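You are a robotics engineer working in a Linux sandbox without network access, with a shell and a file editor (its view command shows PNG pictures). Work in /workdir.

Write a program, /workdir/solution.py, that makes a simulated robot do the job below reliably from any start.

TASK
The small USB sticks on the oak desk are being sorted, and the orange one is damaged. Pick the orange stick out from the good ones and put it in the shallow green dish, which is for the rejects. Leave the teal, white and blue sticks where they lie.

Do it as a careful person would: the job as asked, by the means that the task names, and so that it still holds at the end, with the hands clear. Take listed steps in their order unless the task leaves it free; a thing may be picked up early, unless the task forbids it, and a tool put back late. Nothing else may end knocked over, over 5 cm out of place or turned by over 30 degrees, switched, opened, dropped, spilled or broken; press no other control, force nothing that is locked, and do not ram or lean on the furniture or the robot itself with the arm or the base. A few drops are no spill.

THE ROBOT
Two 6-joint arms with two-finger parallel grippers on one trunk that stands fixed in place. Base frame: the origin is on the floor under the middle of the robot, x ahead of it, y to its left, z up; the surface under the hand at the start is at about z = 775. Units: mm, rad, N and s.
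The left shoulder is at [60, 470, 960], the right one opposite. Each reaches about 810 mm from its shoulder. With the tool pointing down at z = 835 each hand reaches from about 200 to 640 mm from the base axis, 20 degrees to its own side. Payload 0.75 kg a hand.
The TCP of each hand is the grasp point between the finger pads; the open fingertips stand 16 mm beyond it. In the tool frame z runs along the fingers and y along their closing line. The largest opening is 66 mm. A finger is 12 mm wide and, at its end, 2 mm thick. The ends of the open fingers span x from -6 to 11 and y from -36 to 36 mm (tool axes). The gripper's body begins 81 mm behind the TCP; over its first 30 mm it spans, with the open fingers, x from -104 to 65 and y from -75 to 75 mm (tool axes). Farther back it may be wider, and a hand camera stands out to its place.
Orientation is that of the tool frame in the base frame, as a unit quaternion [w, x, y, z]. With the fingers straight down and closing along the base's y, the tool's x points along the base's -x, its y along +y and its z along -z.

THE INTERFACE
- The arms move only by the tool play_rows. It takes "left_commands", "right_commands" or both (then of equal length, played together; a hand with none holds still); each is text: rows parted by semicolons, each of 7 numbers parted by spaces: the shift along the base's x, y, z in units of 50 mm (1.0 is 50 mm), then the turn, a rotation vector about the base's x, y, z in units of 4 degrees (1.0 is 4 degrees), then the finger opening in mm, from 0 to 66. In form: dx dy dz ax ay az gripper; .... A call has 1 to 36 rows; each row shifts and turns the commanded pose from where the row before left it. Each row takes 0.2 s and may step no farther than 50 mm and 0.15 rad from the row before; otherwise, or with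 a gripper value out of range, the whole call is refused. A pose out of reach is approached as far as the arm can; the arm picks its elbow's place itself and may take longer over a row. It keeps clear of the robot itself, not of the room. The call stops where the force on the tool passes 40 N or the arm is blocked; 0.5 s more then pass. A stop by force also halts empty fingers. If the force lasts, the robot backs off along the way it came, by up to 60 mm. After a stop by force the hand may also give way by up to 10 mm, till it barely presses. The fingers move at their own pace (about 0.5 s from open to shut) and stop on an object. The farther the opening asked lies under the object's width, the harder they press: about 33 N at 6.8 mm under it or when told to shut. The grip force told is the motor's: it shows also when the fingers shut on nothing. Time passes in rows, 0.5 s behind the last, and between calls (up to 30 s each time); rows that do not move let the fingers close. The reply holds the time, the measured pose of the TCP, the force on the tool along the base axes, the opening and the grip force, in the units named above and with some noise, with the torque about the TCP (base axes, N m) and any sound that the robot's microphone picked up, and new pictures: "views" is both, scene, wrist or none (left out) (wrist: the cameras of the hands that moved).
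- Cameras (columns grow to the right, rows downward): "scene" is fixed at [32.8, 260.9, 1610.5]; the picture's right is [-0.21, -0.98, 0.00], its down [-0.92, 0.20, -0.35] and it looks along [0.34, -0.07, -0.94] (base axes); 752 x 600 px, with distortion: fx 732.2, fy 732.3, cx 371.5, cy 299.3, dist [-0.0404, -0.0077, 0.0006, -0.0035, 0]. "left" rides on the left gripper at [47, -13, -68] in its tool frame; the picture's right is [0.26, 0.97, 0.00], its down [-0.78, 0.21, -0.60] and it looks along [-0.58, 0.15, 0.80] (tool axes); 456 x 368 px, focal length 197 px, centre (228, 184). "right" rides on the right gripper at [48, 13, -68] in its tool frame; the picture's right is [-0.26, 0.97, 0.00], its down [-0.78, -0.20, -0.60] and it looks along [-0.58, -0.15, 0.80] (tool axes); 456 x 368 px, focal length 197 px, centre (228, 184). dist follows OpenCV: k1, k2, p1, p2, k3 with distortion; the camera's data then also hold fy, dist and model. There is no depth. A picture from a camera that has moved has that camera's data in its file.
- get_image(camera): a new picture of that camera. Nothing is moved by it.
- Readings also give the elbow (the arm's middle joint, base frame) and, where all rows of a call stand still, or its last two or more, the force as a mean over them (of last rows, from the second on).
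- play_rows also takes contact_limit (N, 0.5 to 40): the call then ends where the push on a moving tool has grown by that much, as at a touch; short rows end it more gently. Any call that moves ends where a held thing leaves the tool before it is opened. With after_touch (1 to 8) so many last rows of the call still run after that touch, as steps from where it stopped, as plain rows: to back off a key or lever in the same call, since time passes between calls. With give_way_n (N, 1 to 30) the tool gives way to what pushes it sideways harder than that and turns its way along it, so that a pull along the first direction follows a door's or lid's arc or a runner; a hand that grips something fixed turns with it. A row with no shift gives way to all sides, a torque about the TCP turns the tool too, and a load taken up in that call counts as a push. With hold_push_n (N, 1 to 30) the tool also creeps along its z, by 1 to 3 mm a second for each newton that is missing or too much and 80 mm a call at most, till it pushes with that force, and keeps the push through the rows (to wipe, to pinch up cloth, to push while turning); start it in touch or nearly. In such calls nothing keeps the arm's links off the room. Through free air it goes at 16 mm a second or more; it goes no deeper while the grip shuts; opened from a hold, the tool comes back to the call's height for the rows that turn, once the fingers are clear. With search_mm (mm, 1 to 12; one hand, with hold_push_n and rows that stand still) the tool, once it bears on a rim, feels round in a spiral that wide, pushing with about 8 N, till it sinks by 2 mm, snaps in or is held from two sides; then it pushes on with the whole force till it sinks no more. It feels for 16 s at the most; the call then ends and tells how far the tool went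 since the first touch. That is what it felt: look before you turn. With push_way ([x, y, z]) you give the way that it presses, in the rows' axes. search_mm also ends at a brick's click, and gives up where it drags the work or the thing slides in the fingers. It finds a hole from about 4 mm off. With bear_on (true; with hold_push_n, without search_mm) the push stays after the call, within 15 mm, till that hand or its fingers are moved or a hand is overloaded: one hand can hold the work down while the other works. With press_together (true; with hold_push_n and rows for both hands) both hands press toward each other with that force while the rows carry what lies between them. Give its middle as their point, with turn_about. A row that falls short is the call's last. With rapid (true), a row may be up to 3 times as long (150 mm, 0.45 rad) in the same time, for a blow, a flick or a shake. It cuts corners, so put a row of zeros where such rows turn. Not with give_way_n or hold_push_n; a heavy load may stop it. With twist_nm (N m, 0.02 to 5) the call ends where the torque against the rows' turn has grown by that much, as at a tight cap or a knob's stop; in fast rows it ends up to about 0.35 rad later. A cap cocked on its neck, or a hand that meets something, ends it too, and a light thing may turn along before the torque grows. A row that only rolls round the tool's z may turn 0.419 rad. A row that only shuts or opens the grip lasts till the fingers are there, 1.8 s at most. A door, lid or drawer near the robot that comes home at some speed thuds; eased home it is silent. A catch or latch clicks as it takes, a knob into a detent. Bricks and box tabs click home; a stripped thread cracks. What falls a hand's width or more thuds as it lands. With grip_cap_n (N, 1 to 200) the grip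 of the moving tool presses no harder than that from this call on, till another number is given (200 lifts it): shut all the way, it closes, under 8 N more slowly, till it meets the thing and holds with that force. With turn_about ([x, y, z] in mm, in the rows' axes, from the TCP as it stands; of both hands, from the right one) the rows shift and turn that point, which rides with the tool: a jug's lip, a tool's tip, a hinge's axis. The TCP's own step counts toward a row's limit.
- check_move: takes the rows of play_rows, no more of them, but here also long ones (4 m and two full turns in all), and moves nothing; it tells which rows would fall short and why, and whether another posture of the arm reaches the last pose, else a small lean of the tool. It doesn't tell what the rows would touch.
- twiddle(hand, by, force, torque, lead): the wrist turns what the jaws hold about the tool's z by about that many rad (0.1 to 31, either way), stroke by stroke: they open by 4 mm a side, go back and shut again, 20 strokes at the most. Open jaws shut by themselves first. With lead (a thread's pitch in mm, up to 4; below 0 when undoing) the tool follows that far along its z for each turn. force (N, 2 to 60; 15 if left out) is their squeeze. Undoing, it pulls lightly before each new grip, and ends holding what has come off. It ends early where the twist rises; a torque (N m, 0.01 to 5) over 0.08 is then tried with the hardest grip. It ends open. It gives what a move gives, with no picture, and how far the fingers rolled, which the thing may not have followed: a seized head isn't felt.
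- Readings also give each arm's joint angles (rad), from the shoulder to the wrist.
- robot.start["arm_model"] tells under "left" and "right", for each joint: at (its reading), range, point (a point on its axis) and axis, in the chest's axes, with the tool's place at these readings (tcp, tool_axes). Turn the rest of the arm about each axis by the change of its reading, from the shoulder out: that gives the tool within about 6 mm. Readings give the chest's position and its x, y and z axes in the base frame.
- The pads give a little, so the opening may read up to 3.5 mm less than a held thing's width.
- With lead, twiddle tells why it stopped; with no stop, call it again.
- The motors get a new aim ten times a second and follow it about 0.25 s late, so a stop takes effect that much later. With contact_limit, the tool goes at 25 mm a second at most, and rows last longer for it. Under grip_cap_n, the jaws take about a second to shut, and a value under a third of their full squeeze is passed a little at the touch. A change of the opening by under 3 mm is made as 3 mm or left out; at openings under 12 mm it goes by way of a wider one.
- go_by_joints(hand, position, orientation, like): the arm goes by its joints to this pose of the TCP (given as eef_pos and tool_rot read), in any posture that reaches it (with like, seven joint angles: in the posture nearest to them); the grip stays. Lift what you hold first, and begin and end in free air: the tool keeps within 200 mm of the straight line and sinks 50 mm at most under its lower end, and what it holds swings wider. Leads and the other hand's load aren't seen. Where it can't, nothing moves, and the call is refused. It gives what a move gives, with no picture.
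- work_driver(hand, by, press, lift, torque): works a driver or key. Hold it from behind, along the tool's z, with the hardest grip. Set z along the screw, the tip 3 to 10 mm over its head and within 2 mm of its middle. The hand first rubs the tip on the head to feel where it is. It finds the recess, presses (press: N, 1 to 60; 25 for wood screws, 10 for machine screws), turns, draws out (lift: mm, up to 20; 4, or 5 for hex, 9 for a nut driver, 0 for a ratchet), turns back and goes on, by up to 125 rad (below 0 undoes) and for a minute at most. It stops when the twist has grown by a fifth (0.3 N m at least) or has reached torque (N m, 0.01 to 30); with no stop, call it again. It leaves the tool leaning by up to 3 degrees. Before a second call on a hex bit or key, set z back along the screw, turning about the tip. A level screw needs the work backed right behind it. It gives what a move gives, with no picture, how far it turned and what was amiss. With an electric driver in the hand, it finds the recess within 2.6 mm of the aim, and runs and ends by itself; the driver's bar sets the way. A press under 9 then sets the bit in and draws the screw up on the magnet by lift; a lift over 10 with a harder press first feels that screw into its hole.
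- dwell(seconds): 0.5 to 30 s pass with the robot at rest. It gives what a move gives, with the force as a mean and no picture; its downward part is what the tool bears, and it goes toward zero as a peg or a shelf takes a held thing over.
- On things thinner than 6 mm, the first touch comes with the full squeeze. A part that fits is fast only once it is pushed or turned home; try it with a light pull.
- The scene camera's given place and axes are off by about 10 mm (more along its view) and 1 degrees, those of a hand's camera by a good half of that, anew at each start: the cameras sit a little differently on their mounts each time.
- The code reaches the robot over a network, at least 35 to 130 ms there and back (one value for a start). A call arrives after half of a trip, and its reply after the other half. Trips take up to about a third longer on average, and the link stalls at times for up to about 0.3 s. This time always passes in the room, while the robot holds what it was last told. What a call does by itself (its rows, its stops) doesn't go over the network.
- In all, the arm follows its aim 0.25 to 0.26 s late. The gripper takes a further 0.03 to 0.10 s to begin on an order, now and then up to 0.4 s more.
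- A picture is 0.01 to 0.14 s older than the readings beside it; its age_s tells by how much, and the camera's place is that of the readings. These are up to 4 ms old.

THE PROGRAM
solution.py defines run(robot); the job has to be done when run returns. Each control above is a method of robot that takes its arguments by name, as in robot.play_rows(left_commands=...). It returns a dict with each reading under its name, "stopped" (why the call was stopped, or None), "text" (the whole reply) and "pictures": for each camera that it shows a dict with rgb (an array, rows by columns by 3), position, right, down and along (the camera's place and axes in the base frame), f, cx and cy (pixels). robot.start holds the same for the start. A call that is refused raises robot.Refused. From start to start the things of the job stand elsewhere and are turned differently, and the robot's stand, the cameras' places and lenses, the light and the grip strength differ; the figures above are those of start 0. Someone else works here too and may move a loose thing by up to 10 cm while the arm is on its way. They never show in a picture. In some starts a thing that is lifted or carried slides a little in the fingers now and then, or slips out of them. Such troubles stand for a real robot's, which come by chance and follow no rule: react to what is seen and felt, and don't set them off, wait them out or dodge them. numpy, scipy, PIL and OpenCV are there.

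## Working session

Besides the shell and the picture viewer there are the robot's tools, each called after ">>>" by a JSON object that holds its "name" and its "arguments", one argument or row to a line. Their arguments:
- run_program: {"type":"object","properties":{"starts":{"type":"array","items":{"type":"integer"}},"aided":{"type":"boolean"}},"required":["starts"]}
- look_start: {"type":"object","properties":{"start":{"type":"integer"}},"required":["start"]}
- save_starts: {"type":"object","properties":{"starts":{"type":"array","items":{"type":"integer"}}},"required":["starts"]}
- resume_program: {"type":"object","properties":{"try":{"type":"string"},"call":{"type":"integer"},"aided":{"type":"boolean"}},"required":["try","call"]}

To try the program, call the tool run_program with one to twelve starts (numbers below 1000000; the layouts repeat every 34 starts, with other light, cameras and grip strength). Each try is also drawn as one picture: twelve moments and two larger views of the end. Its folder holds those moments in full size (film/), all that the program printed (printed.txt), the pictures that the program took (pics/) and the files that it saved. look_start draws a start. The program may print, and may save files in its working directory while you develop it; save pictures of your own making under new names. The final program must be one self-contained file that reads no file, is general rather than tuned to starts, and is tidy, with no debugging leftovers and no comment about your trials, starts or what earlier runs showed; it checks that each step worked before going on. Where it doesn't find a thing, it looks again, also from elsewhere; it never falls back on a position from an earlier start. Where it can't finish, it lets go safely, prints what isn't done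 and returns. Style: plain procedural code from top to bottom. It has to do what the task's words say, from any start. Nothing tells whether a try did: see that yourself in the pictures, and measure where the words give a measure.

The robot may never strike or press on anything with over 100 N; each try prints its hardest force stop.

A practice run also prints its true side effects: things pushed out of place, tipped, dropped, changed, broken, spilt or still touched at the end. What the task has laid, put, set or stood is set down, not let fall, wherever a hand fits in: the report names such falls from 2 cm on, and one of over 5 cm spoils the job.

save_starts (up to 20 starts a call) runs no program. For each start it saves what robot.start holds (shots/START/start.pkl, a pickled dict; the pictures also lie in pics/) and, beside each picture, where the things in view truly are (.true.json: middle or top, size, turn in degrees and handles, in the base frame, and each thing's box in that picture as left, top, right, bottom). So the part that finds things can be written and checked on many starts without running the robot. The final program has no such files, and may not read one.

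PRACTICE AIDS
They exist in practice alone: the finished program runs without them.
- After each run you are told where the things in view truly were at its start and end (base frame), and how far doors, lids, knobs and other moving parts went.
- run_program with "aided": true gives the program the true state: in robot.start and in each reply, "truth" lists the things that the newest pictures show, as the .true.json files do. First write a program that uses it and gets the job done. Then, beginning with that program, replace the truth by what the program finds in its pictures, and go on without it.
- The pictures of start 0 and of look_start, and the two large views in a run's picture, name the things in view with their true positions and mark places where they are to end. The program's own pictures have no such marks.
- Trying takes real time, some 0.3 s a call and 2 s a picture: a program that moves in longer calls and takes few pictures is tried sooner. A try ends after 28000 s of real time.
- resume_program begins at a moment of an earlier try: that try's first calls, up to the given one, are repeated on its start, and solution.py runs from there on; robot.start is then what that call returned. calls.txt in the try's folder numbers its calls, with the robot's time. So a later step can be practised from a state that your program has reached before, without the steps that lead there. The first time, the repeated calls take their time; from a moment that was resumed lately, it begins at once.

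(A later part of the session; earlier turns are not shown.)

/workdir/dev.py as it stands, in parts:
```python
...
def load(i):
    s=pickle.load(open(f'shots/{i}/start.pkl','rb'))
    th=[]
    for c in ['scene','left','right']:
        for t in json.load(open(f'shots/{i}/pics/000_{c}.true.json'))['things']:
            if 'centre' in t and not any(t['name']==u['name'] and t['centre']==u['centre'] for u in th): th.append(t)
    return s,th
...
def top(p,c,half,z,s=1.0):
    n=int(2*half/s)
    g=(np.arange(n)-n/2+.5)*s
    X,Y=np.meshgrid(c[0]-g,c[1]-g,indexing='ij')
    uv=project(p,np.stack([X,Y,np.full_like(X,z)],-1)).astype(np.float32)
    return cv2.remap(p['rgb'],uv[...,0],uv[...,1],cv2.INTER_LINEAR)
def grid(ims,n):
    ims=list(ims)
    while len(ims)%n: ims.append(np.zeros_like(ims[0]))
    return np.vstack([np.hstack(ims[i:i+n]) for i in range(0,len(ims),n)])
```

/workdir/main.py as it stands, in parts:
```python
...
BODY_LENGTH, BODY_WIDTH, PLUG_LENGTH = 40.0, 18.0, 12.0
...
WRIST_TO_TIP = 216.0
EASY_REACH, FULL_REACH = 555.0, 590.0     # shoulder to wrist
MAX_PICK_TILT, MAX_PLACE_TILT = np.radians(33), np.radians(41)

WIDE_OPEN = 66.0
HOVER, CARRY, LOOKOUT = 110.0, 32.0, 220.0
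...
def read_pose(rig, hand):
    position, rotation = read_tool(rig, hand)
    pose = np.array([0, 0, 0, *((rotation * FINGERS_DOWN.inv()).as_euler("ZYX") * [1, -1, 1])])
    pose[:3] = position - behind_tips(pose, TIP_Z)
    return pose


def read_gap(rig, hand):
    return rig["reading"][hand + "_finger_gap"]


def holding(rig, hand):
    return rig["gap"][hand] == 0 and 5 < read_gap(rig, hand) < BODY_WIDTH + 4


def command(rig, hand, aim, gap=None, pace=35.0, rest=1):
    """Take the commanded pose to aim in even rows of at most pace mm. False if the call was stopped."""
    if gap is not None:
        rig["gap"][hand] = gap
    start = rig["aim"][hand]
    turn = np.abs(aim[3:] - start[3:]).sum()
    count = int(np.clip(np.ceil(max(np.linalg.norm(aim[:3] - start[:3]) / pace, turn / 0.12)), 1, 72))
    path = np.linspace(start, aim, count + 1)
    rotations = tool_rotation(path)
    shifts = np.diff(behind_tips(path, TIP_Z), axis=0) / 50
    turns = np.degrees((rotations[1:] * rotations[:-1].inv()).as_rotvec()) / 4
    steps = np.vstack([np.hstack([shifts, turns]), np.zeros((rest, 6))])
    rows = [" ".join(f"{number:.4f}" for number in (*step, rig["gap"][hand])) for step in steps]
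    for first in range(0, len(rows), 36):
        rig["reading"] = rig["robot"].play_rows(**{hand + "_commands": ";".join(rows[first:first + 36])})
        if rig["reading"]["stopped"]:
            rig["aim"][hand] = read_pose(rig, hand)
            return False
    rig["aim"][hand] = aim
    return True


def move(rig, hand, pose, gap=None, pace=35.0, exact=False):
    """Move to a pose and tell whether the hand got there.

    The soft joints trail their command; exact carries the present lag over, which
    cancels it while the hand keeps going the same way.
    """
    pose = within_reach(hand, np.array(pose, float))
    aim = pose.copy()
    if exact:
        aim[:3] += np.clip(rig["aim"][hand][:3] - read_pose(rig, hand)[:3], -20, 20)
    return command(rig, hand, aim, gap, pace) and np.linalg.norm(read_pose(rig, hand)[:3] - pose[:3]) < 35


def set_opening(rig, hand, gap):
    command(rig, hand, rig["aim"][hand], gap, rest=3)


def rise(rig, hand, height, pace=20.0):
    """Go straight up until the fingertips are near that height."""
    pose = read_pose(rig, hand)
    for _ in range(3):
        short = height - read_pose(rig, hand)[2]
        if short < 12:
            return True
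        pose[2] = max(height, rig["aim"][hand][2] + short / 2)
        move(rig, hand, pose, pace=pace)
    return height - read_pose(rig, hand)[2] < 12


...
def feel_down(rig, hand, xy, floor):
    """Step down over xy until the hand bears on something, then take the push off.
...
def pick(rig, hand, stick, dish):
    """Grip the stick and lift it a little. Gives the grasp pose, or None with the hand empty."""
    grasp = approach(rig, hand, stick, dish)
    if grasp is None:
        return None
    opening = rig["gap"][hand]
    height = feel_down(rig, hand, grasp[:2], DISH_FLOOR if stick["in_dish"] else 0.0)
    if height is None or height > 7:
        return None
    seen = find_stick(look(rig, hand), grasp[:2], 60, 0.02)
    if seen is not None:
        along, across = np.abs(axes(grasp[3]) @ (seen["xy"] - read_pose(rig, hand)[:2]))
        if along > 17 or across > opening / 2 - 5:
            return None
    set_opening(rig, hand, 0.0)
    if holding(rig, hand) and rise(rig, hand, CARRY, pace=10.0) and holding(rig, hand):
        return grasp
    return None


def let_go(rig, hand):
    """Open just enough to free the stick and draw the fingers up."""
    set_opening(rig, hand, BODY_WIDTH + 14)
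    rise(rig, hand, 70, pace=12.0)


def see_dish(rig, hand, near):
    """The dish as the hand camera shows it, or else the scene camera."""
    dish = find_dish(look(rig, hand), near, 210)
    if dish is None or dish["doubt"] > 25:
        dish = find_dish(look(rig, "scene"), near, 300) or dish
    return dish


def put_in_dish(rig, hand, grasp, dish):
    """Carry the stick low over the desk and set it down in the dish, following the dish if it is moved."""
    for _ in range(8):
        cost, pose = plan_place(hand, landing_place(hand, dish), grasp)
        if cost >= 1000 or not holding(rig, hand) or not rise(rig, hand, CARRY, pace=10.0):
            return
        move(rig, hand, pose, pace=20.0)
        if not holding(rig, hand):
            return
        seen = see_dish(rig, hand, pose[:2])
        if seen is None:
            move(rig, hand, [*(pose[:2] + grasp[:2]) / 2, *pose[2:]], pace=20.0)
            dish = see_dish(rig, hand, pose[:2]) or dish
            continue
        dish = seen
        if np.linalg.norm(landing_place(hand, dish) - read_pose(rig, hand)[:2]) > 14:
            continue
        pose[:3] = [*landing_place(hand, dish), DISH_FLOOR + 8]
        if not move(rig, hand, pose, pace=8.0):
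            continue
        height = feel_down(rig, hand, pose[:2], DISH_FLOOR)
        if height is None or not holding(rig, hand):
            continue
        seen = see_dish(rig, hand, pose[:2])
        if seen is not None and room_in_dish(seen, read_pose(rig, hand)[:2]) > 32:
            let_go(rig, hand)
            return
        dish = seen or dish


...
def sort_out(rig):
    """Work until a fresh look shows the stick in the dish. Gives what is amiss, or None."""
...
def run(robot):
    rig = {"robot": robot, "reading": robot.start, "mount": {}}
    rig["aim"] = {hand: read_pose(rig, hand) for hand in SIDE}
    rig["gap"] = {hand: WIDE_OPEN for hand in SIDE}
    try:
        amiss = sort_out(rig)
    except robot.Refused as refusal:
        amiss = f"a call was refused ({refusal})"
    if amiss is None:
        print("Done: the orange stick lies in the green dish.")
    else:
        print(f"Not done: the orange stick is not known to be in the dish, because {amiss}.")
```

```bash
cd /workdir && ls runs runs/008_start26 && cat runs/008_start26/trace.txt | cut -c1-190
```

```text
runs:
003_start0
004_start13
004_start26
004_start4
004_start8
008_start13
008_start26
008_start3
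008_start4

runs/008_start26:
calls.txt
film
film.png
looks.pkl
pics
printed.txt
solution.py
trace.txt
 look#0 scene
  find_stick() -> {xy=[496.3 39.8] heading=3.79 score=0.83}
  find_dish() -> {xy=[414.6 -102.8] heading=0.63 seen=0.75 doubt=2.68}
  survey() -> ({xy=[496.3 39.8] heading=3.79 score=0.83 in_dish=False} {xy=[414.6 -102.8] heading=0.63 seen=0.75 doubt=2.68})
t3.6 l aim[270.0 520.0 220.0 0.0 0.0 0.0] at[271.3 521.7 224.7 -0.1 -0.3 -0.9] F[10.5, 1.7, 4.1] gap 65.9 
t5.1 r aim[422.0 -46.9 110.0 0.0 0.0 0.0] at[424.2 -52.3 110.0 -0.1 0.0 -0.1] F[-19.3, -24.2, -4.6] gap 65.9 
t6.5 r aim[422.0 -46.9 110.0 0.0 0.0 0.0] at[424.3 -52.3 110.0 -0.2 0.0 -0.1] F[-19.4, -25.3, -3.9] gap 65.9 
 look#1 right
  fingertip_corners() -> ([8.0 -31.6] [7.2 32.0])
t7.8 r aim[422.0 -46.9 110.0 0.0 0.0 0.0] at[424.5 -51.6 109.4 -0.2 0.0 -0.1] F[-20.2, -23.8, -3.7] gap 38.0 
t9.1 r aim[422.0 -46.9 110.0 0.0 0.0 0.0] at[424.5 -51.6 109.4 -0.2 0.0 -0.1] F[-19.7, -22.5, -4.4] gap 38.0 
 look#2 right
  fingertip_corners() -> ([7.2 -18.8] [7.6 18.4])
  mount {right=[1.2 0.5 -3.7]}
t12.0 r aim[494.1 37.1 110.0 36.9 30.0 0.0] at[493.5 37.5 114.3 37.0 30.2 0.4] F[3.5, 5.8, 6.5] gap 65.9 
 look#3 right
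  find_stick() -> {xy=[508.8 45.4] heading=3.79 score=0.95}
  finger_places() -> (42 [0.0 0.0])
t13.7 r aim[508.8 45.4 60.0 36.9 33.0 0.0] at[506.7 45.9 63.2 37.6 33.1 0.5] F[5.1, 6.9, 5.6] gap 42.0 
 look#4 right
  find_stick() -> {xy=[508.4 46.4] heading=3.79 score=0.94}
t15.1 r aim[510.5 45.9 24.8 36.9 33.0 0.0] at[508.4 46.6 29.7 37.5 33.1 0.6] F[5.1, 6.8, 5.8] gap 42.0 
 look#5 right
  find_stick() -> {xy=[508.6 46.9] heading=3.79 score=0.98}
t16.4 r aim[510.7 46.2 9.2 36.9 33.0 0.0] at[508.6 47.0 13.1 37.5 33.1 0.6] F[5.8, 6.1, 4.3] gap 42.0 
 look#6 right
  find_stick() -> {xy=[509.0 46.6] heading=3.79 score=0.38}
t17.2 r aim[510.8 46.0 6.7 36.9 33.0 0.0] at[508.3 46.5 10.1 37.4 33.1 0.6] F[2.6, 3.8, 5.1] gap 42.0 
t18.0 r aim[511.0 46.0 4.2 36.9 33.0 0.0] at[508.4 46.9 8.4 37.6 33.1 0.5] F[4.2, 7.5, 5.2] gap 42.0 
t18.8 r aim[511.3 45.9 1.7 36.9 33.0 0.0] at[508.2 45.7 3.2 37.6 32.7 0.4] F[-4.3, -3.6, 5.0] gap 42.0 
t19.6 r aim[511.6 46.2 -0.8 36.9 33.0 0.0] at[508.5 45.8 1.3 37.5 32.8 0.5] F[-3.4, -2.8, 5.3] gap 42.0 
t20.3 r aim[511.8 46.5 -3.3 36.9 33.0 0.0] at[508.7 45.8 0.6 37.4 32.8 0.6] F[-15.6, -19.1, 8.5] gap 42.0 
t21.3 r aim[511.8 46.5 0.6 36.9 33.0 0.0] at[508.7 45.8 0.6 37.4 32.8 0.6] F[-16.5, -19.7, 4.8] gap 42.0 
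  feel_down() -> 0.56
 look#7 right
  find_stick() -> {xy=[509.4 47.8] heading=3.79 score=0.37}
t23.2 r aim[511.8 46.5 0.6 36.9 33.0 0.0] at[510.6 44.0 0.9 37.0 32.8 0.6] F[-10.6, -13.5, 3.1] gap 16.8 
t24.8 r aim[510.6 44.0 32.0 37.0 32.8 0.6] at[504.8 39.4 6.4 37.4 30.5 0.7] F[16.4, 21.6, -8.0] gap 16.8 
t25.9 r aim[510.6 44.0 44.8 37.0 32.8 0.6] at[503.9 38.1 17.2 37.3 30.2 0.6] F[9.6, 13.1, -7.6] gap 16.8 
t26.9 r aim[510.6 44.0 52.2 37.0 32.8 0.6] at[502.9 37.0 19.3 37.4 29.6 0.4] F[-3.9, -3.9, -9.5] gap 16.8 
  pick() -> None
t28.3 r aim[510.6 44.0 52.2 37.0 32.8 0.6] at[502.9 37.6 21.5 38.0 29.8 0.4] F[6.4, 8.9, -6.1] gap 31.7 
t29.7 r aim[502.9 37.6 76.5 38.0 29.8 0.4] at[497.2 32.4 45.2 38.5 26.7 0.5] F[-1.9, -1.8, -7.6] gap 31.7 
t30.9 r aim[502.9 37.6 88.9 38.0 29.8 0.4] at[498.0 32.9 58.0 38.5 26.7 0.5] F[-4.0, -3.9, -8.6] gap 31.7 
t31.9 r aim[502.9 37.6 94.9 38.0 29.8 0.4] at[497.7 32.4 62.9 38.4 26.8 0.5] F[-3.6, -3.9, -8.7] gap 31.7 
t36.2 r aim[270.0 -520.0 220.0 0.0 0.0 0.0] at[271.3 -513.8 221.5 0.2 -0.6 1.1] F[1.5, 1.1, -9.4] gap 65.7 
 look#8 scene
  find_stick() -> {xy=[494.1 31.8] heading=3.82 score=0.87}
  find_dish() -> {xy=[415.0 -102.6] heading=0.63 seen=0.93 doubt=2.24}
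  survey() -> ({xy=[494.1 31.8] heading=3.82 score=0.87 in_dish=False} {xy=[415.0 -102.6] heading=0.63 seen=0.93 doubt=2.24})
  mount {right=[1.2 0.5 -3.7]}
t41.2 r aim[494.1 31.8 110.0 38.7 30.0 0.0] at[491.8 25.5 109.0 38.6 29.8 0.5] F[-18.7, -21.9, -1.7] gap 65.7 
 look#9 right
  find_stick() -> {xy=[507.0 37.2] heading=3.79 score=0.91}
  finger_places() -> (42 [0.0 0.0])
t42.9 r aim[507.0 37.2 60.0 36.9 33.0 0.0] at[505.7 36.6 63.1 37.1 32.9 1.0] F[0.9, 1.6, 4.9] gap 41.8 
 look#10 right
  find_stick() -> {xy=[506.2 37.9] heading=3.80 score=0.93}
t44.3 r aim[507.5 38.6 24.9 36.9 33.0 0.0] at[507.3 36.5 29.9 37.1 33.1 0.8] F[5.5, 5.4, 5.8] gap 41.8 
 look#11 right
  find_stick() -> {xy=[506.4 38.4] heading=3.80 score=0.98}
t45.6 r aim[506.6 40.5 9.1 36.9 33.0 0.0] at[506.8 37.2 14.8 37.0 33.1 0.8] F[4.0, 3.7, 5.1] gap 41.8 
 look#12 right
  find_stick() -> {xy=[506.6 38.4] heading=3.82 score=0.38}
t46.4 r aim[506.5 40.9 6.6 36.9 33.0 0.0] at[505.9 36.2 8.8 37.1 32.6 0.6] F[-5.5, -8.7, 4.8] gap 41.8 
t47.2 r aim[506.9 41.8 4.1 36.9 33.0 0.0] at[504.9 35.4 2.5 37.3 32.1 0.5] F[-15.1, -20.9, 4.4] gap 41.8 
t48.0 r aim[507.6 43.0 1.6 36.9 33.0 0.0] at[505.5 38.0 0.6 37.1 32.3 0.6] F[-19.0, -24.0, 6.5] gap 42.0 
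t48.7 r aim[508.0 43.2 -0.9 36.9 33.0 0.0] at[506.6 39.1 0.7 37.1 32.5 0.6] F[-18.1, -22.3, 6.0] gap 42.0 
t49.5 r aim[508.0 42.9 -3.4 36.9 33.0 0.0] at[507.2 40.1 0.8 37.2 32.7 0.6] F[-11.6, -14.2, 7.8] gap 42.0 
t50.3 r aim[507.8 42.2 -5.9 36.9 33.0 0.0] at[507.7 40.9 0.5 37.0 33.0 0.8] F[0.0, -0.3, 8.0] gap 42.0 
t51.1 r aim[507.4 41.2 -8.4 36.9 33.0 0.0] at[508.2 41.8 0.6 37.2 33.4 0.8] F[6.4, 10.1, 9.5] gap 42.0 
t52.0 r aim[507.4 41.2 0.6 36.9 33.0 0.0] at[508.1 41.7 0.6 37.3 33.3 0.7] F[8.6, 10.7, 2.6] gap 41.8 
  feel_down() -> 0.59
 look#13 right
  find_stick() -> {xy=[506.7 38.7] heading=3.82 score=0.35}
t53.7 r aim[507.4 41.2 0.6 36.9 33.0 0.0] at[511.9 37.0 0.6 37.1 33.1 0.4] F[7.7, 6.5, 2.1] gap 16.8 
t55.2 r aim[511.9 37.0 32.0 37.1 33.1 0.4] at[505.1 30.9 6.5 37.7 30.8 0.4] F[19.9, 25.5, -6.8] gap 16.8 
t56.4 r aim[511.9 37.0 44.8 37.1 33.1 0.4] at[504.1 29.9 12.7 37.8 30.3 0.3] F[-4.6, -3.0, -9.2] gap 16.8 
t57.4 r aim[511.9 37.0 54.4 37.1 33.1 0.4] at[505.1 31.1 22.9 37.7 30.4 0.4] F[-3.4, -3.9, -8.6] gap 16.8 
  pick() -> [506.6 38.4 14.0 36.9 33.0 0.0]
t60.0 r aim[415.0 -102.6 32.0 46.0 33.0 0.0] at[410.6 -104.8 22.4 46.0 31.2 1.1] F[10.6, 12.9, -6.0] gap 16.8 
 look#14 right
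  find_dish() -> {xy=[428.5 -95.8] heading=0.63 seen=0.55 doubt=4.84}
t61.1 r aim[428.5 -95.8 32.0 45.4 33.0 0.0] at[424.2 -100.0 33.5 45.6 32.5 1.0] F[-10.7, -11.2, 1.7] gap 16.8 
 look#15 right
  find_dish() -> {xy=[412.5 -106.7] heading=0.63 seen=0.52 doubt=8.65}
t62.8 r aim[412.5 -106.7 12.0 45.4 33.0 0.0] at[414.4 -107.0 21.0 45.6 33.3 0.9] F[3.8, 4.4, 6.0] gap 16.8 
t63.6 r aim[411.8 -106.5 9.5 45.4 33.0 0.0] at[413.4 -106.6 18.4 45.6 33.4 0.9] F[3.8, 3.0, 6.1] gap 16.8 
t64.3 r aim[411.5 -106.5 7.0 45.4 33.0 0.0] at[412.6 -106.9 14.6 45.5 33.2 1.0] F[3.1, 1.5, 5.5] gap 16.8 
t65.1 r aim[411.4 -106.5 4.5 45.4 33.0 0.0] at[412.7 -106.5 13.5 45.4 33.3 1.0] F[2.9, 4.1, 6.7] gap 16.8 
t65.9 r aim[411.4 -106.5 2.0 45.4 33.0 0.0] at[412.3 -106.2 11.7 45.5 33.4 1.0] F[5.3, 1.9, 5.8] gap 16.8 
t66.7 r aim[411.5 -106.7 -0.5 45.4 33.0 0.0] at[412.0 -106.4 10.2 45.5 33.4 1.0] F[3.8, 4.2, 5.3] gap 16.8 
t67.4 r aim[411.7 -106.8 -3.0 45.4 33.0 0.0] at[411.8 -106.7 6.4 45.5 33.4 1.0] F[4.0, 3.9, 5.5] gap 16.8 
t68.2 r aim[412.0 -106.8 -5.5 45.4 33.0 0.0] at[412.0 -106.5 4.7 45.5 33.4 1.0] F[1.1, 0.4, 8.7] gap 16.8 
t69.0 r aim[412.2 -106.9 -8.0 45.4 33.0 0.0] at[412.5 -106.0 4.8 45.5 33.8 1.0] F[-2.5, -2.2, 10.8] gap 16.8 
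t70.0 r aim[412.2 -106.9 4.8 45.4 33.0 0.0] at[410.4 -108.0 4.6 45.8 32.9 0.8] F[2.1, 2.1, -3.7] gap 16.8 
  feel_down() -> 0.81
 look#16 right
  find_dish() -> {xy=[401.1 -114.2] heading=0.63 seen=0.42 doubt=17.67}
t72.1 r aim[412.2 -106.9 4.8 45.4 33.0 0.0] at[410.6 -108.4 4.6 46.2 32.8 0.4] F[2.6, 0.5, 0.0] gap 31.9 
t74.1 r aim[410.6 -108.4 70.0 46.2 32.8 0.4] at[403.3 -111.8 56.0 46.4 30.8 1.3] F[-2.7, -0.4, -10.4] gap 31.9 
t75.1 r aim[410.6 -108.4 77.0 46.2 32.8 0.4] at[403.8 -112.9 62.2 46.1 30.7 1.4] F[-2.7, -1.6, -10.6] gap 31.9 
  put_in_dish() -> None
t78.7 r aim[270.0 -520.0 220.0 0.0 0.0 0.0] at[270.5 -517.7 224.6 0.1 -0.2 1.4] F[-4.4, 2.9, -10.1] gap 65.9 
 look#17 scene
  find_stick() -> {xy=[401.1 -116.8] heading=3.97 score=0.78}
  find_dish() -> {xy=[416.0 -104.5] heading=0.63 seen=0.86 doubt=2.50}
  survey() -> ({xy=[401.1 -116.8] heading=3.97 score=0.78 in_dish=True} {xy=[416.0 -104.5] heading=0.63 seen=0.86 doubt=2.50})
```

View /workdir/runs/008_start26/film.png

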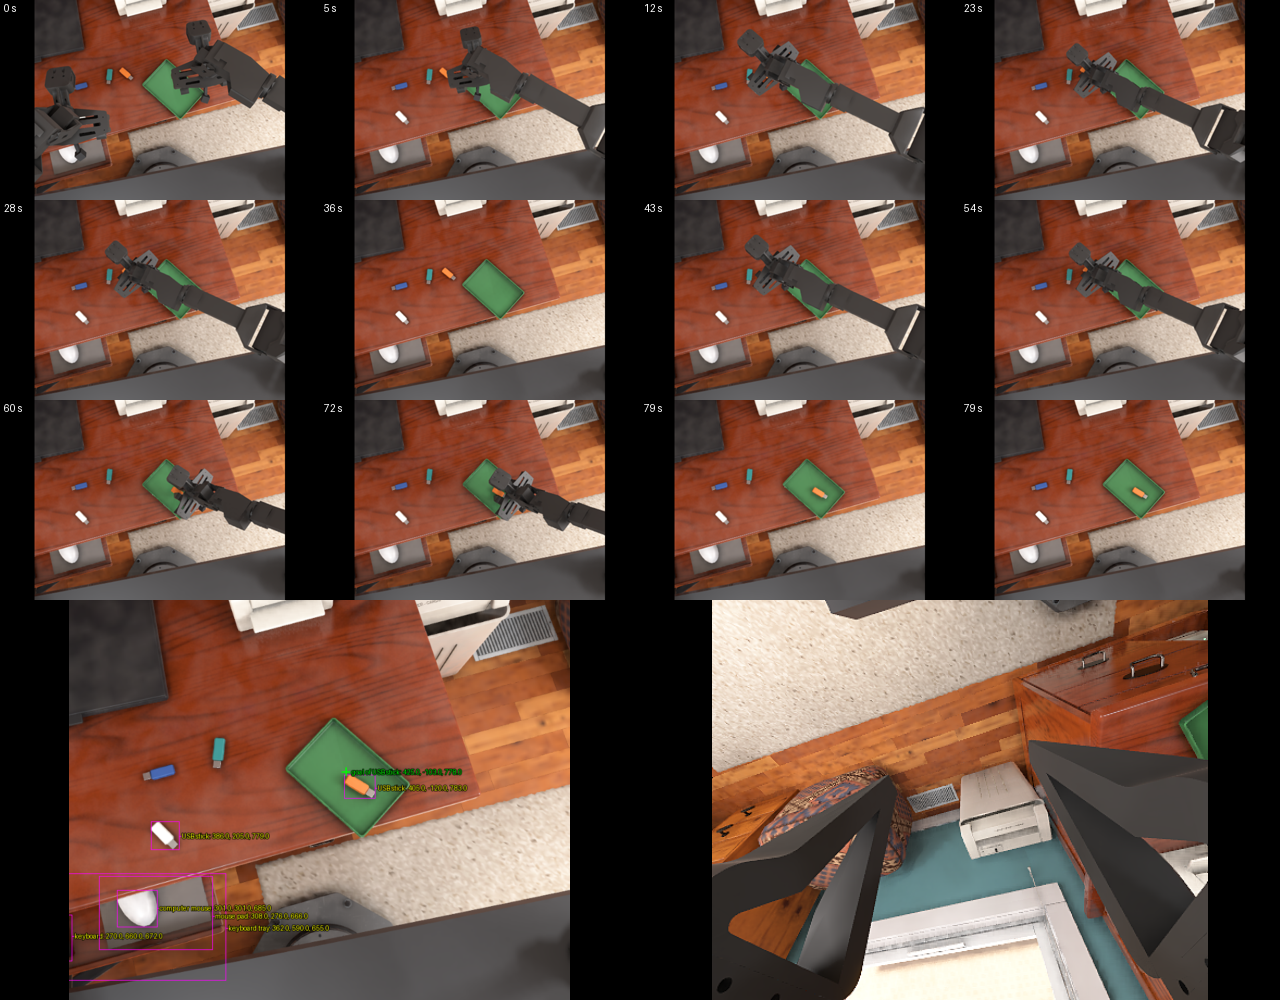

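```bash
cd /workdir && cat runs/008_start13/trace.txt | cut -c1-150; echo; cat runs/008_start3/trace.txt | cut -c1-150 | sed -n '14,200p'
```

```text
 look#0 scene
  find_stick() -> {xy=[267.4 127.9] heading=1.05 score=0.91}
  find_dish() -> {xy=[355.4 -131.6] heading=2.58 seen=0.79 doubt=2.54}
  survey() -> ({xy=[267.4 127.9] heading=1.05 score=0.91 in_dish=False} {xy=[355.4 -131.6] heading=2.58 seen=0.79 doubt=2.54})
t3.7 l aim[270.0 520.0 220.0 0.0 0.0 0.0] at[273.0 518.9 224.5 0.1 -0.3 -0.8] F[11.2, 1.7, 1.7] gap 66.0 
t6.0 r aim[242.5 56.1 110.0 0.0 0.0 0.0] at[242.5 52.0 109.8 -0.2 0.3 0.0] F[-9.1, -25.4, -3.2] gap 66.0 
t7.4 r aim[242.5 56.1 110.0 0.0 0.0 0.0] at[242.6 52.3 110.0 -0.2 0.5 0.0] F[-7.5, -25.1, -3.2] gap 66.0 
 look#1 right
  fingertip_corners() -> ([5.6 -30.4] [6.0 34.8])
t8.8 r aim[242.5 56.1 110.0 0.0 0.0 0.0] at[242.6 52.3 110.1 -0.2 0.3 0.0] F[-4.1, -15.3, -0.3] gap 38.1 
t10.3 r aim[242.5 56.1 110.0 0.0 0.0 0.0] at[242.6 52.3 110.1 -0.2 0.3 0.0] F[-4.4, -15.4, 0.3] gap 38.1 
 look#2 right
  fingertip_corners() -> ([5.6 -17.2] [5.6 21.2])
  mount {right=[2.0 -1.9 -1.5]}
t13.7 r aim[267.4 127.9 110.0 59.9 21.0 0.0] at[264.5 123.1 87.9 59.9 18.6 0.2] F[3.9, 13.2, -3.8] gap 66.0 
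 look#3 right
  find_stick() -> {xy=[273.5 127.6] heading=0.98 score=0.87}
  finger_places() -> (42 [0.0 0.0])
t15.5 r aim[273.5 127.6 60.0 56.3 21.0 0.0] at[270.7 126.9 63.4 56.5 20.8 1.0] F[1.1, 3.6, 6.1] gap 42.0 
 look#4 right
  find_stick() -> {xy=[274.2 127.5] heading=0.98 score=0.88}
t17.1 r aim[277.0 128.2 24.6 56.3 21.0 0.0] at[274.9 127.1 28.6 56.4 20.8 1.0] F[0.2, 3.5, 5.1] gap 42.0 
 look#5 right
  find_stick() -> {xy=[274.9 127.0] heading=0.98 score=0.56}
t18.3 r aim[276.9 128.2 10.1 56.3 21.0 0.0] at[274.8 126.7 13.5 56.5 20.8 1.0] F[0.4, 4.1, 4.9] gap 42.0 
 look#6 right
  find_stick() -> {xy=[275.4 126.5] heading=1.01 score=0.53}
t19.3 r aim[277.2 128.1 7.6 56.3 21.0 0.0] at[274.9 126.7 12.1 56.5 20.8 1.0] F[0.6, 3.8, 5.3] gap 42.0 
t20.2 r aim[277.4 128.0 5.1 56.3 21.0 0.0] at[274.9 126.6 8.7 56.5 20.8 1.0] F[0.7, 4.5, 5.8] gap 42.0 
t21.0 r aim[277.6 128.0 2.6 56.3 21.0 0.0] at[274.9 126.6 7.2 56.5 20.8 1.0] F[0.6, 4.3, 5.4] gap 42.0 
t21.9 r aim[277.8 128.0 0.1 56.3 21.0 0.0] at[275.1 126.7 4.0 56.5 20.8 1.0] F[0.6, 4.3, 4.3] gap 42.0 
t22.8 r aim[277.9 127.9 -2.4 56.3 21.0 0.0] at[275.4 126.5 2.0 56.4 20.8 1.0] F[0.9, 3.4, 5.6] gap 42.0 
t23.6 r aim[277.9 127.9 -4.9 56.3 21.0 0.0] at[275.4 126.5 -1.2 56.5 20.8 1.0] F[1.4, 4.1, 5.6] gap 42.0 
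t24.4 r aim[277.9 127.9 -7.4 56.3 21.0 0.0] at[275.5 126.9 -1.7 56.5 20.9 0.9] F[0.4, 2.4, 6.6] gap 42.0 
t25.3 r aim[277.8 127.8 -9.9 56.3 21.0 0.0] at[275.7 126.9 -1.9 56.5 21.1 1.0] F[-1.0, -0.9, 10.0] gap 42.0 
t26.4 r aim[277.8 127.8 -1.9 56.3 21.0 0.0] at[275.7 127.0 -1.9 56.5 21.0 1.1] F[0.3, 3.4, 5.1] gap 42.0 
  feel_down() -> -1.94
 look#7 right
  find_stick() -> {xy=[275.1 126.4] heading=0.98 score=0.32}
t28.2 r aim[277.8 127.8 -1.9 56.3 21.0 0.0] at[274.7 127.3 -1.6 56.2 21.1 1.1] F[3.4, 11.0, 3.8] gap 16.8 
t29.8 r aim[274.7 127.3 32.0 56.2 21.1 1.1] at[270.4 118.3 5.2 56.4 18.6 0.9] F[3.5, 12.3, -8.4] gap 16.8 
t31.1 r aim[274.7 127.3 45.4 56.2 21.1 1.1] at[270.0 116.9 15.5 56.4 18.0 0.8] F[-0.9, 0.3, -8.9] gap 16.8 
t32.1 r aim[274.7 127.3 53.6 56.2 21.1 1.1] at[270.4 117.7 24.4 56.4 18.2 0.9] F[-1.1, -0.6, -8.5] gap 16.8 
  pick() -> [275.4 126.5 14.0 56.3 21.0 0.0]
t35.8 r aim[355.4 -131.6 32.0 48.9 21.0 0.0] at[351.4 -135.2 24.1 49.0 19.3 1.1] F[10.2, 10.7, -5.8] gap 16.8 
 look#8 right
  find_dish() -> {xy=[359.0 -131.6] heading=2.51 seen=0.61 doubt=2.75}
t37.4 r aim[359.0 -131.6 12.0 48.9 21.0 0.0] at[357.6 -131.6 19.4 49.0 21.3 0.8] F[0.3, 1.5, 6.0] gap 16.8 
t38.3 r aim[359.6 -131.6 9.5 48.9 21.0 0.0] at[357.6 -131.4 16.6 49.0 21.3 0.8] F[-0.4, 2.5, 6.2] gap 16.8 
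t39.1 r aim[360.2 -131.7 7.0 48.9 21.0 0.0] at[358.1 -132.2 13.4 49.0 21.2 0.7] F[-1.5, 0.1, 5.5] gap 16.8 
t40.0 r aim[360.5 -131.5 4.5 48.9 21.0 0.0] at[358.6 -131.7 11.8 49.0 21.3 0.8] F[-0.8, 2.5, 6.9] gap 16.8 
t40.9 r aim[360.7 -131.5 2.0 48.9 21.0 0.0] at[358.7 -131.7 9.1 49.0 21.3 0.8] F[-0.3, 1.7, 6.1] gap 16.8 
t41.7 r aim[360.8 -131.5 -0.5 48.9 21.0 0.0] at[358.8 -131.4 6.6 49.0 21.3 0.8] F[-0.8, 1.9, 5.5] gap 16.8 
t42.5 r aim[360.9 -131.6 -3.0 48.9 21.0 0.0] at[359.0 -131.4 4.4 49.0 21.3 0.8] F[-0.5, 1.7, 5.8] gap 16.8 
t43.4 r aim[360.9 -131.7 -5.5 48.9 21.0 0.0] at[359.4 -130.5 3.7 49.1 21.5 0.8] F[-1.6, 0.3, 9.6] gap 16.8 
t44.5 r aim[360.9 -131.7 3.7 48.9 21.0 0.0] at[358.8 -132.2 3.7 48.9 21.0 0.8] F[2.5, 4.6, -3.5] gap 16.8 
  feel_down() -> -0.25
 look#9 right
  find_dish() -> {xy=[359.2 -132.4] heading=2.51 seen=0.59 doubt=3.05}
t46.3 r aim[360.9 -131.7 3.7 48.9 21.0 0.0] at[357.9 -133.9 3.5 48.7 20.5 1.1] F[-0.4, 0.0, -2.6] gap 31.8 
t48.4 r aim[357.9 -133.9 70.0 48.7 20.5 1.1] at[351.4 -139.4 59.0 48.8 18.7 1.9] F[-1.1, 0.3, -10.0] gap 31.8 
  put_in_dish() -> None
t51.8 r aim[270.0 -520.0 220.0 0.0 0.0 0.0] at[267.8 -518.4 224.4 -0.1 -0.3 1.4] F[-2.0, 2.9, -8.7] gap 65.7 
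 look#10 scene
  find_stick() -> {xy=[350.5 -131.4] heading=0.93 score=0.82}
  find_dish() -> {xy=[350.8 -132.6] heading=2.58 seen=0.91 doubt=1.90}
  survey() -> ({xy=[350.5 -131.4] heading=0.93 score=0.82 in_dish=True} {xy=[350.8 -132.6] heading=2.58 seen=0.91 doubt=1.90})

t11.9 l aim[475.0 118.9 110.0 0.0 0.0 0.0] at[472.4 120.9 107.8 0.1 -0.1 0.1] F[-19.1, 17.5, -3.3] gap 66.0 
t13.4 l aim[475.0 118.9 110.0 0.0 0.0 0.0] at[472.3 120.9 107.9 0.1 -0.1 0.1] F[-18.9, 17.6, -3.6] gap 66.0 
 look#3 left
  fingertip_corners() -> ([13.2 -40.8] [12.8 28.8])
t14.6 l aim[475.0 118.9 110.0 0.0 0.0 0.0] at[472.5 121.1 107.9 0.2 -0.1 0.1] F[-12.6, 11.7, -1.6] gap 38.1 
t15.9 l aim[475.0 118.9 110.0 0.0 0.0 0.0] at[472.5 121.1 107.9 0.2 -0.1 0.1] F[-12.5, 12.5, -1.3] gap 38.1 
 look#4 left
  fingertip_corners() -> ([13.2 -26.0] [12.8 14.4])
  mount {left=[-7.5 6.2 3.6]}
t17.4 l aim[473.7 202.3 110.0 -5.4 6.0 0.0] at[468.1 200.6 92.6 -5.4 4.5 0.4] F[16.3, -13.4, -1.2] gap 66.0 
 look#5 left
  find_stick() -> {xy=[464.4 206.0] heading=3.10 score=0.89}
  finger_places() -> (36 [0.0 0.0])
t19.0 l aim[464.4 206.0 60.0 -2.6 6.0 0.0] at[463.4 206.1 62.7 -2.7 6.4 -0.4] F[4.5, -2.5, 5.0] gap 36.0 
 look#6 left
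  find_stick() -> {xy=[465.8 207.6] heading=3.10 score=0.90}
t20.4 l aim[466.8 207.5 25.3 -2.6 6.0 0.0] at[464.8 206.9 27.7 -2.8 6.6 -0.6] F[3.1, -3.2, 6.2] gap 36.0 
 look#7 left
  find_stick() -> {xy=[466.6 208.6] heading=3.10 score=0.92}
t21.4 l aim[468.6 209.2 11.6 -2.6 6.0 0.0] at[466.1 207.7 12.6 -2.7 6.3 -0.4] F[-0.6, -0.1, 5.3] gap 36.0 
 look#8 left
  find_stick() -> {xy=[467.0 209.1] heading=3.10 score=0.89}
t22.2 l aim[469.0 209.7 9.1 -2.6 6.0 0.0] at[467.6 208.0 12.1 -2.6 6.6 -0.7] F[2.7, -2.9, 4.8] gap 36.0 
t23.0 l aim[468.8 210.1 6.6 -2.6 6.0 0.0] at[468.4 208.7 9.5 -2.5 6.6 -0.7] F[3.3, -3.5, 6.1] gap 36.0 
t23.7 l aim[468.2 210.3 4.1 -2.6 6.0 0.0] at[467.3 209.5 7.7 -2.6 6.5 -0.5] F[3.5, -3.0, 5.9] gap 36.0 
t24.5 l aim[468.1 210.1 1.6 -2.6 6.0 0.0] at[467.0 209.9 4.9 -2.6 6.5 -0.5] F[2.9, -3.3, 5.3] gap 36.0 
t25.3 l aim[468.1 209.8 -0.9 -2.6 6.0 0.0] at[466.9 209.8 2.3 -2.6 6.5 -0.5] F[3.1, -2.6, 5.5] gap 36.0 
t26.0 l aim[468.2 209.5 -3.4 -2.6 6.0 0.0] at[467.0 209.7 0.0 -2.7 6.6 -0.6] F[2.8, -2.2, 7.3] gap 36.0 
t26.8 l aim[468.2 209.2 -5.9 -2.6 6.0 0.0] at[467.1 209.8 -0.1 -2.5 6.5 -0.5] F[0.0, 0.4, 9.0] gap 36.0 
t27.5 l aim[468.1 208.9 -8.4 -2.6 6.0 0.0] at[467.2 209.8 -0.1 -2.5 6.7 -0.5] F[-9.9, 6.5, 13.6] gap 36.0 
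t28.5 l aim[468.1 208.9 -0.1 -2.6 6.0 0.0] at[467.0 210.0 -0.2 -2.6 6.4 -0.5] F[-4.2, 3.4, 2.7] gap 35.7 
  feel_down() -> -0.10
 look#9 left
  find_stick() -> {xy=[467.0 209.3] heading=3.11 score=0.75}
t30.1 l aim[468.1 208.9 -0.1 -2.6 6.0 0.0] at[465.5 211.1 0.4 -2.5 6.0 -0.1] F[-2.1, 2.5, 3.8] gap 16.7 
t31.6 l aim[465.5 211.1 32.0 -2.5 6.0 -0.1] at[458.8 216.1 13.9 -2.4 4.4 1.0] F[1.5, -0.3, -9.3] gap 16.7 
t32.6 l aim[465.5 211.1 41.0 -2.5 6.0 -0.1] at[457.1 217.0 22.3 -2.6 4.2 1.1] F[-2.1, 1.5, -9.5] gap 16.7 
  pick() -> [467.0 209.1 14.0 -2.6 6.0 0.0]
t35.2 l aim[452.4 45.0 32.0 -47.3 7.0 0.0] at[450.0 50.6 29.4 -46.9 6.6 -0.8] F[-17.6, 19.2, 0.9] gap 16.7 
 look#10 left
  find_dish() -> {xy=[467.1 40.8] heading=3.07 seen=0.54 doubt=4.58}
t36.6 l aim[448.0 47.1 12.0 -47.3 7.0 0.0] at[448.5 49.6 13.4 -47.0 7.0 -0.6] F[4.4, -4.0, 5.2] gap 16.7 
t37.4 l aim[447.8 46.1 9.5 -47.3 7.0 0.0] at[447.6 48.8 11.2 -47.2 7.0 -0.6] F[2.8, -1.9, 4.8] gap 16.7 
t38.1 l aim[447.9 45.4 7.0 -47.3 7.0 0.0] at[447.0 49.5 6.6 -47.2 6.6 -0.6] F[-6.4, 6.6, 4.0] gap 16.7 
t38.9 l aim[448.3 44.4 4.5 -47.3 7.0 0.0] at[446.7 49.6 4.0 -47.2 6.5 -0.6] F[-7.8, 9.8, 4.5] gap 16.7 
t39.6 l aim[448.8 43.4 2.0 -47.3 7.0 0.0] at[447.0 49.2 3.5 -47.2 6.5 -0.6] F[-14.7, 17.6, 5.1] gap 16.7 
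t40.4 l aim[449.2 42.5 -0.5 -47.3 7.0 0.0] at[448.3 47.5 3.6 -47.2 6.9 -0.6] F[-13.8, 16.6, 9.3] gap 16.7 
t41.3 l aim[449.2 42.5 3.6 -47.3 7.0 0.0] at[448.3 47.3 3.6 -47.1 6.9 -0.6] F[-15.8, 17.9, 3.7] gap 16.7 
  feel_down() -> -0.42
 look#11 left
  find_dish() -> {xy=[467.7 40.8] heading=3.07 seen=0.55 doubt=4.65}
t43.2 l aim[449.2 42.5 3.6 -47.3 7.0 0.0] at[448.4 47.3 3.6 -47.1 6.7 -0.6] F[-15.3, 18.6, 3.0] gap 31.6 
t45.2 l aim[448.4 47.3 70.0 -47.1 6.7 -0.6] at[441.4 52.8 42.4 -47.0 3.9 -0.9] F[-2.7, 0.9, -8.9] gap 32.0 
t46.3 l aim[448.4 47.3 83.8 -47.1 6.7 -0.6] at[440.9 53.8 56.2 -47.0 3.9 -0.9] F[-1.5, 0.7, -8.8] gap 32.0 
t47.3 l aim[448.4 47.3 90.7 -47.1 6.7 -0.6] at[441.3 53.7 64.0 -47.0 3.9 -0.9] F[-1.5, 0.7, -8.6] gap 32.0 
  put_in_dish() -> None
t51.3 l aim[270.0 520.0 220.0 0.0 0.0 0.0] at[266.4 517.9 219.1 -0.0 -0.6 -1.0] F[6.4, -0.3, -5.0] gap 66.0 
 look#12 scene
  find_stick() -> {xy=[451.3 39.9] heading=2.27 score=0.86}
  find_dish() -> {xy=[473.5 34.5] heading=3.00 seen=0.90 doubt=2.12}
  survey() -> ({xy=[451.3 39.9] heading=2.27 score=0.86 in_dish=True} {xy=[473.5 34.5] heading=3.00 seen=0.90 doubt=2.12})
```

```bash
cd /workdir && cat > show.py <<'EOF'
import sys,pickle,numpy as np,cv2
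from dev import *
from PIL import Image
run=sys.argv[1]; idx=[int(a) for a in sys.argv[2].split(',')]
L=pickle.load(open(f'runs/{run}/looks.pkl','rb'))
ims=[]
for i in idx:
    _,cam,p,r,m=L[i]
    im=cv2.resize(p['rgb'],(456,368)).copy()
    cv2.putText(im,f'{i} {cam} t{r["t"]:.0f}',(5,18),0,.6,(255,255,0),2)
    ims.append(im)
if len(sys.argv)>3:
    c=[float(a) for a in sys.argv[3].split(',')]
    for i in idx:
        _,cam,p,r,m=L[i]
        im=top(p,c,c[2],783,2*c[2]/368)
        ims.append(np.pad(im,((0,368-im.shape[0]),(0,456-im.shape[1]),(0,0))))
Image.fromarray(grid(ims,min(len(idx),4))).save('pics/show.png')
EOF
python3 show.py 008_start26 14,15,16 424,-101,160
```

```text
(no output)
```

View /workdir/pics/show.png

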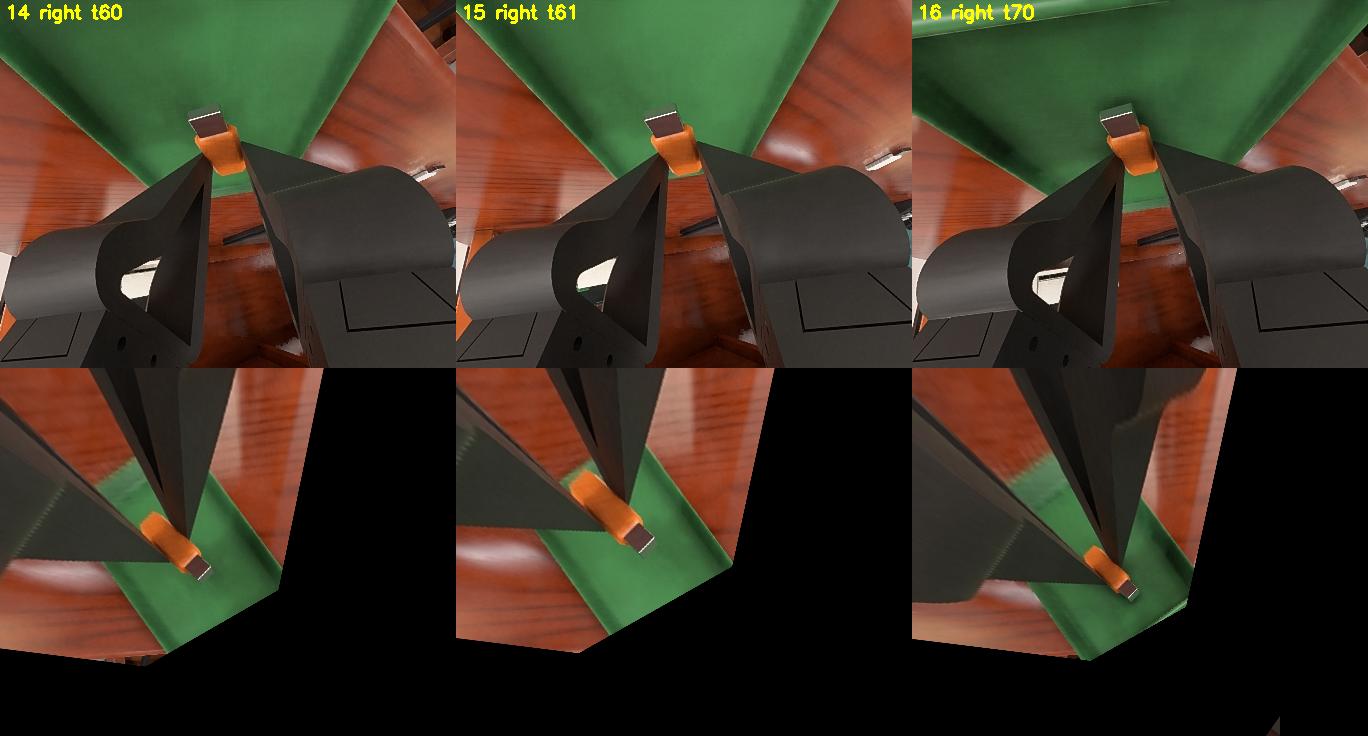

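```bash
cd /workdir && cp main.py main_v1.py && python3 - <<'EOF'
s=open('main.py').read()
def rep(a,b):
    global s
    assert s.count(a)==1,(s.count(a),a)
    s=s.replace(a,b)
rep('''    """Take the commanded pose to aim in even rows of at most pace mm. False if the call was stopped."""''',
    '''    """Take the commanded pose to aim in even rows of at most pace mm. False if a call was stopped or refused."""''')
rep('''        rig["reading"] = rig["robot"].play_rows(**{hand + "_commands": ";".join(rows[first:first + 36])})
        if rig["reading"]["stopped"]:
''','''        try:
            rig["reading"] = rig["robot"].play_rows(**{hand + "_commands": ";".join(rows[first:first + 36])})
        except rig["robot"].Refused as refusal:
            print(f"A move was refused: {refusal}")
            rig["aim"][hand] = path[min(first, count)]
            return False
        if rig["reading"]["stopped"]:
''')
rep('''read_pose(rig, hand)[:3], -20, 20)''','''read_pose(rig, hand)[:3], -MAX_LAG, MAX_LAG)''')
rep('''EASY_REACH, FULL_REACH = 555.0, 590.0     # shoulder to wrist
''','''EASY_REACH, FULL_REACH = 555.0, 590.0     # shoulder to wrist
MAX_LAG = np.array([20.0, 20.0, 35.0])    # by which the hand may trail its command
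''')
rep('''    for _ in range(3):
        short = height - read_pose(rig, hand)[2]
        if short < 12:
            return True
        pose[2] = max(height, rig["aim"][hand][2] + short / 2)
        move(rig, hand, pose, pace=pace)
    return height - read_pose(rig, hand)[2] < 12
''','''    for _ in range(4):
        short = height - read_pose(rig, hand)[2]
        if short < 8:
            return True
        pose[2] = np.clip(rig["aim"][hand][2] + short, height, height + MAX_LAG[2] + 10)
        move(rig, hand, pose, pace=pace)
    return height - read_pose(rig, hand)[2] < 12


def carry(rig, hand, xy, angles):
    """Take the held stick to xy in short legs that keep it low, yet clear of what lies on the desk."""
    if not rise(rig, hand, CARRY, pace=10.0):
        return False
    start, end = read_pose(rig, hand), np.array([*xy, CARRY, *angles])
    legs = max(np.linalg.norm(end[:2] - start[:2]) / 40, np.abs(end[3:] - start[3:]).sum() / 0.4, 1)
    for pose in np.linspace(start, end, int(np.ceil(legs)) + 1)[1:]:
        pose[2] = CARRY
        if not (holding(rig, hand) and move(rig, hand, pose, pace=14.0, exact=True)):
            return False
    return holding(rig, hand)
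''')
rep('''    """Grip the stick and lift it a little. Gives the grasp pose, or None with the hand empty."""''',
    '''    """Grip the stick where it lies. Gives the grasp pose, or None if the fingers don't hold it."""''')
rep('''    if holding(rig, hand) and rise(rig, hand, CARRY, pace=10.0) and holding(rig, hand):
        return grasp
    return None
''','''    return grasp if holding(rig, hand) else None
''')
rep('''    set_opening(rig, hand, BODY_WIDTH + 14)
''','''    set_opening(rig, hand, np.clip(read_gap(rig, hand) + 15, BODY_WIDTH + 14, WIDE_OPEN))
''')
rep('''        if cost >= 1000 or not holding(rig, hand) or not rise(rig, hand, CARRY, pace=10.0):
            return
        move(rig, hand, pose, pace=20.0)
        if not holding(rig, hand):
            return
        seen = see_dish(rig, hand, pose[:2])
        if seen is None:
            move(rig, hand, [*(pose[:2] + grasp[:2]) / 2, *pose[2:]], pace=20.0)
''','''        if cost >= 1000 or not holding(rig, hand):
            return
        if not carry(rig, hand, pose[:2], pose[3:]):
            continue
        seen = see_dish(rig, hand, pose[:2])
        if seen is None:
            carry(rig, hand, (pose[:2] + grasp[:2]) / 2, pose[3:])
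''')
rep('''        rise(rig, hand, CARRY, pace=10.0)
        move(rig, hand, [*pose[:2], CARRY, *pose[3:]], pace=20.0)
        move(rig, hand, [*pose[:2], 10.0, *pose[3:]], pace=8.0)
        if not holding(rig, hand) or feel_down(rig, hand, pose[:2], 0.0) is not None:
            break
''','''        if not carry(rig, hand, pose[:2], pose[3:]):
            pose = read_pose(rig, hand)
        if not holding(rig, hand):
            break
        move(rig, hand, [*pose[:2], 10.0, *pose[3:]], pace=8.0)
        if feel_down(rig, hand, pose[:2], 0.0) is not None:
            break
''')
rep('''    try:
        amiss = sort_out(rig)
    except robot.Refused as refusal:
        amiss = f"a call was refused ({refusal})"
''','''    amiss = sort_out(rig)
''')
open('main.py','w').write(s)
EOF
cat main.py suffix.py > solution.py && python3 -c "import solution"
```

```text
(no output)
```

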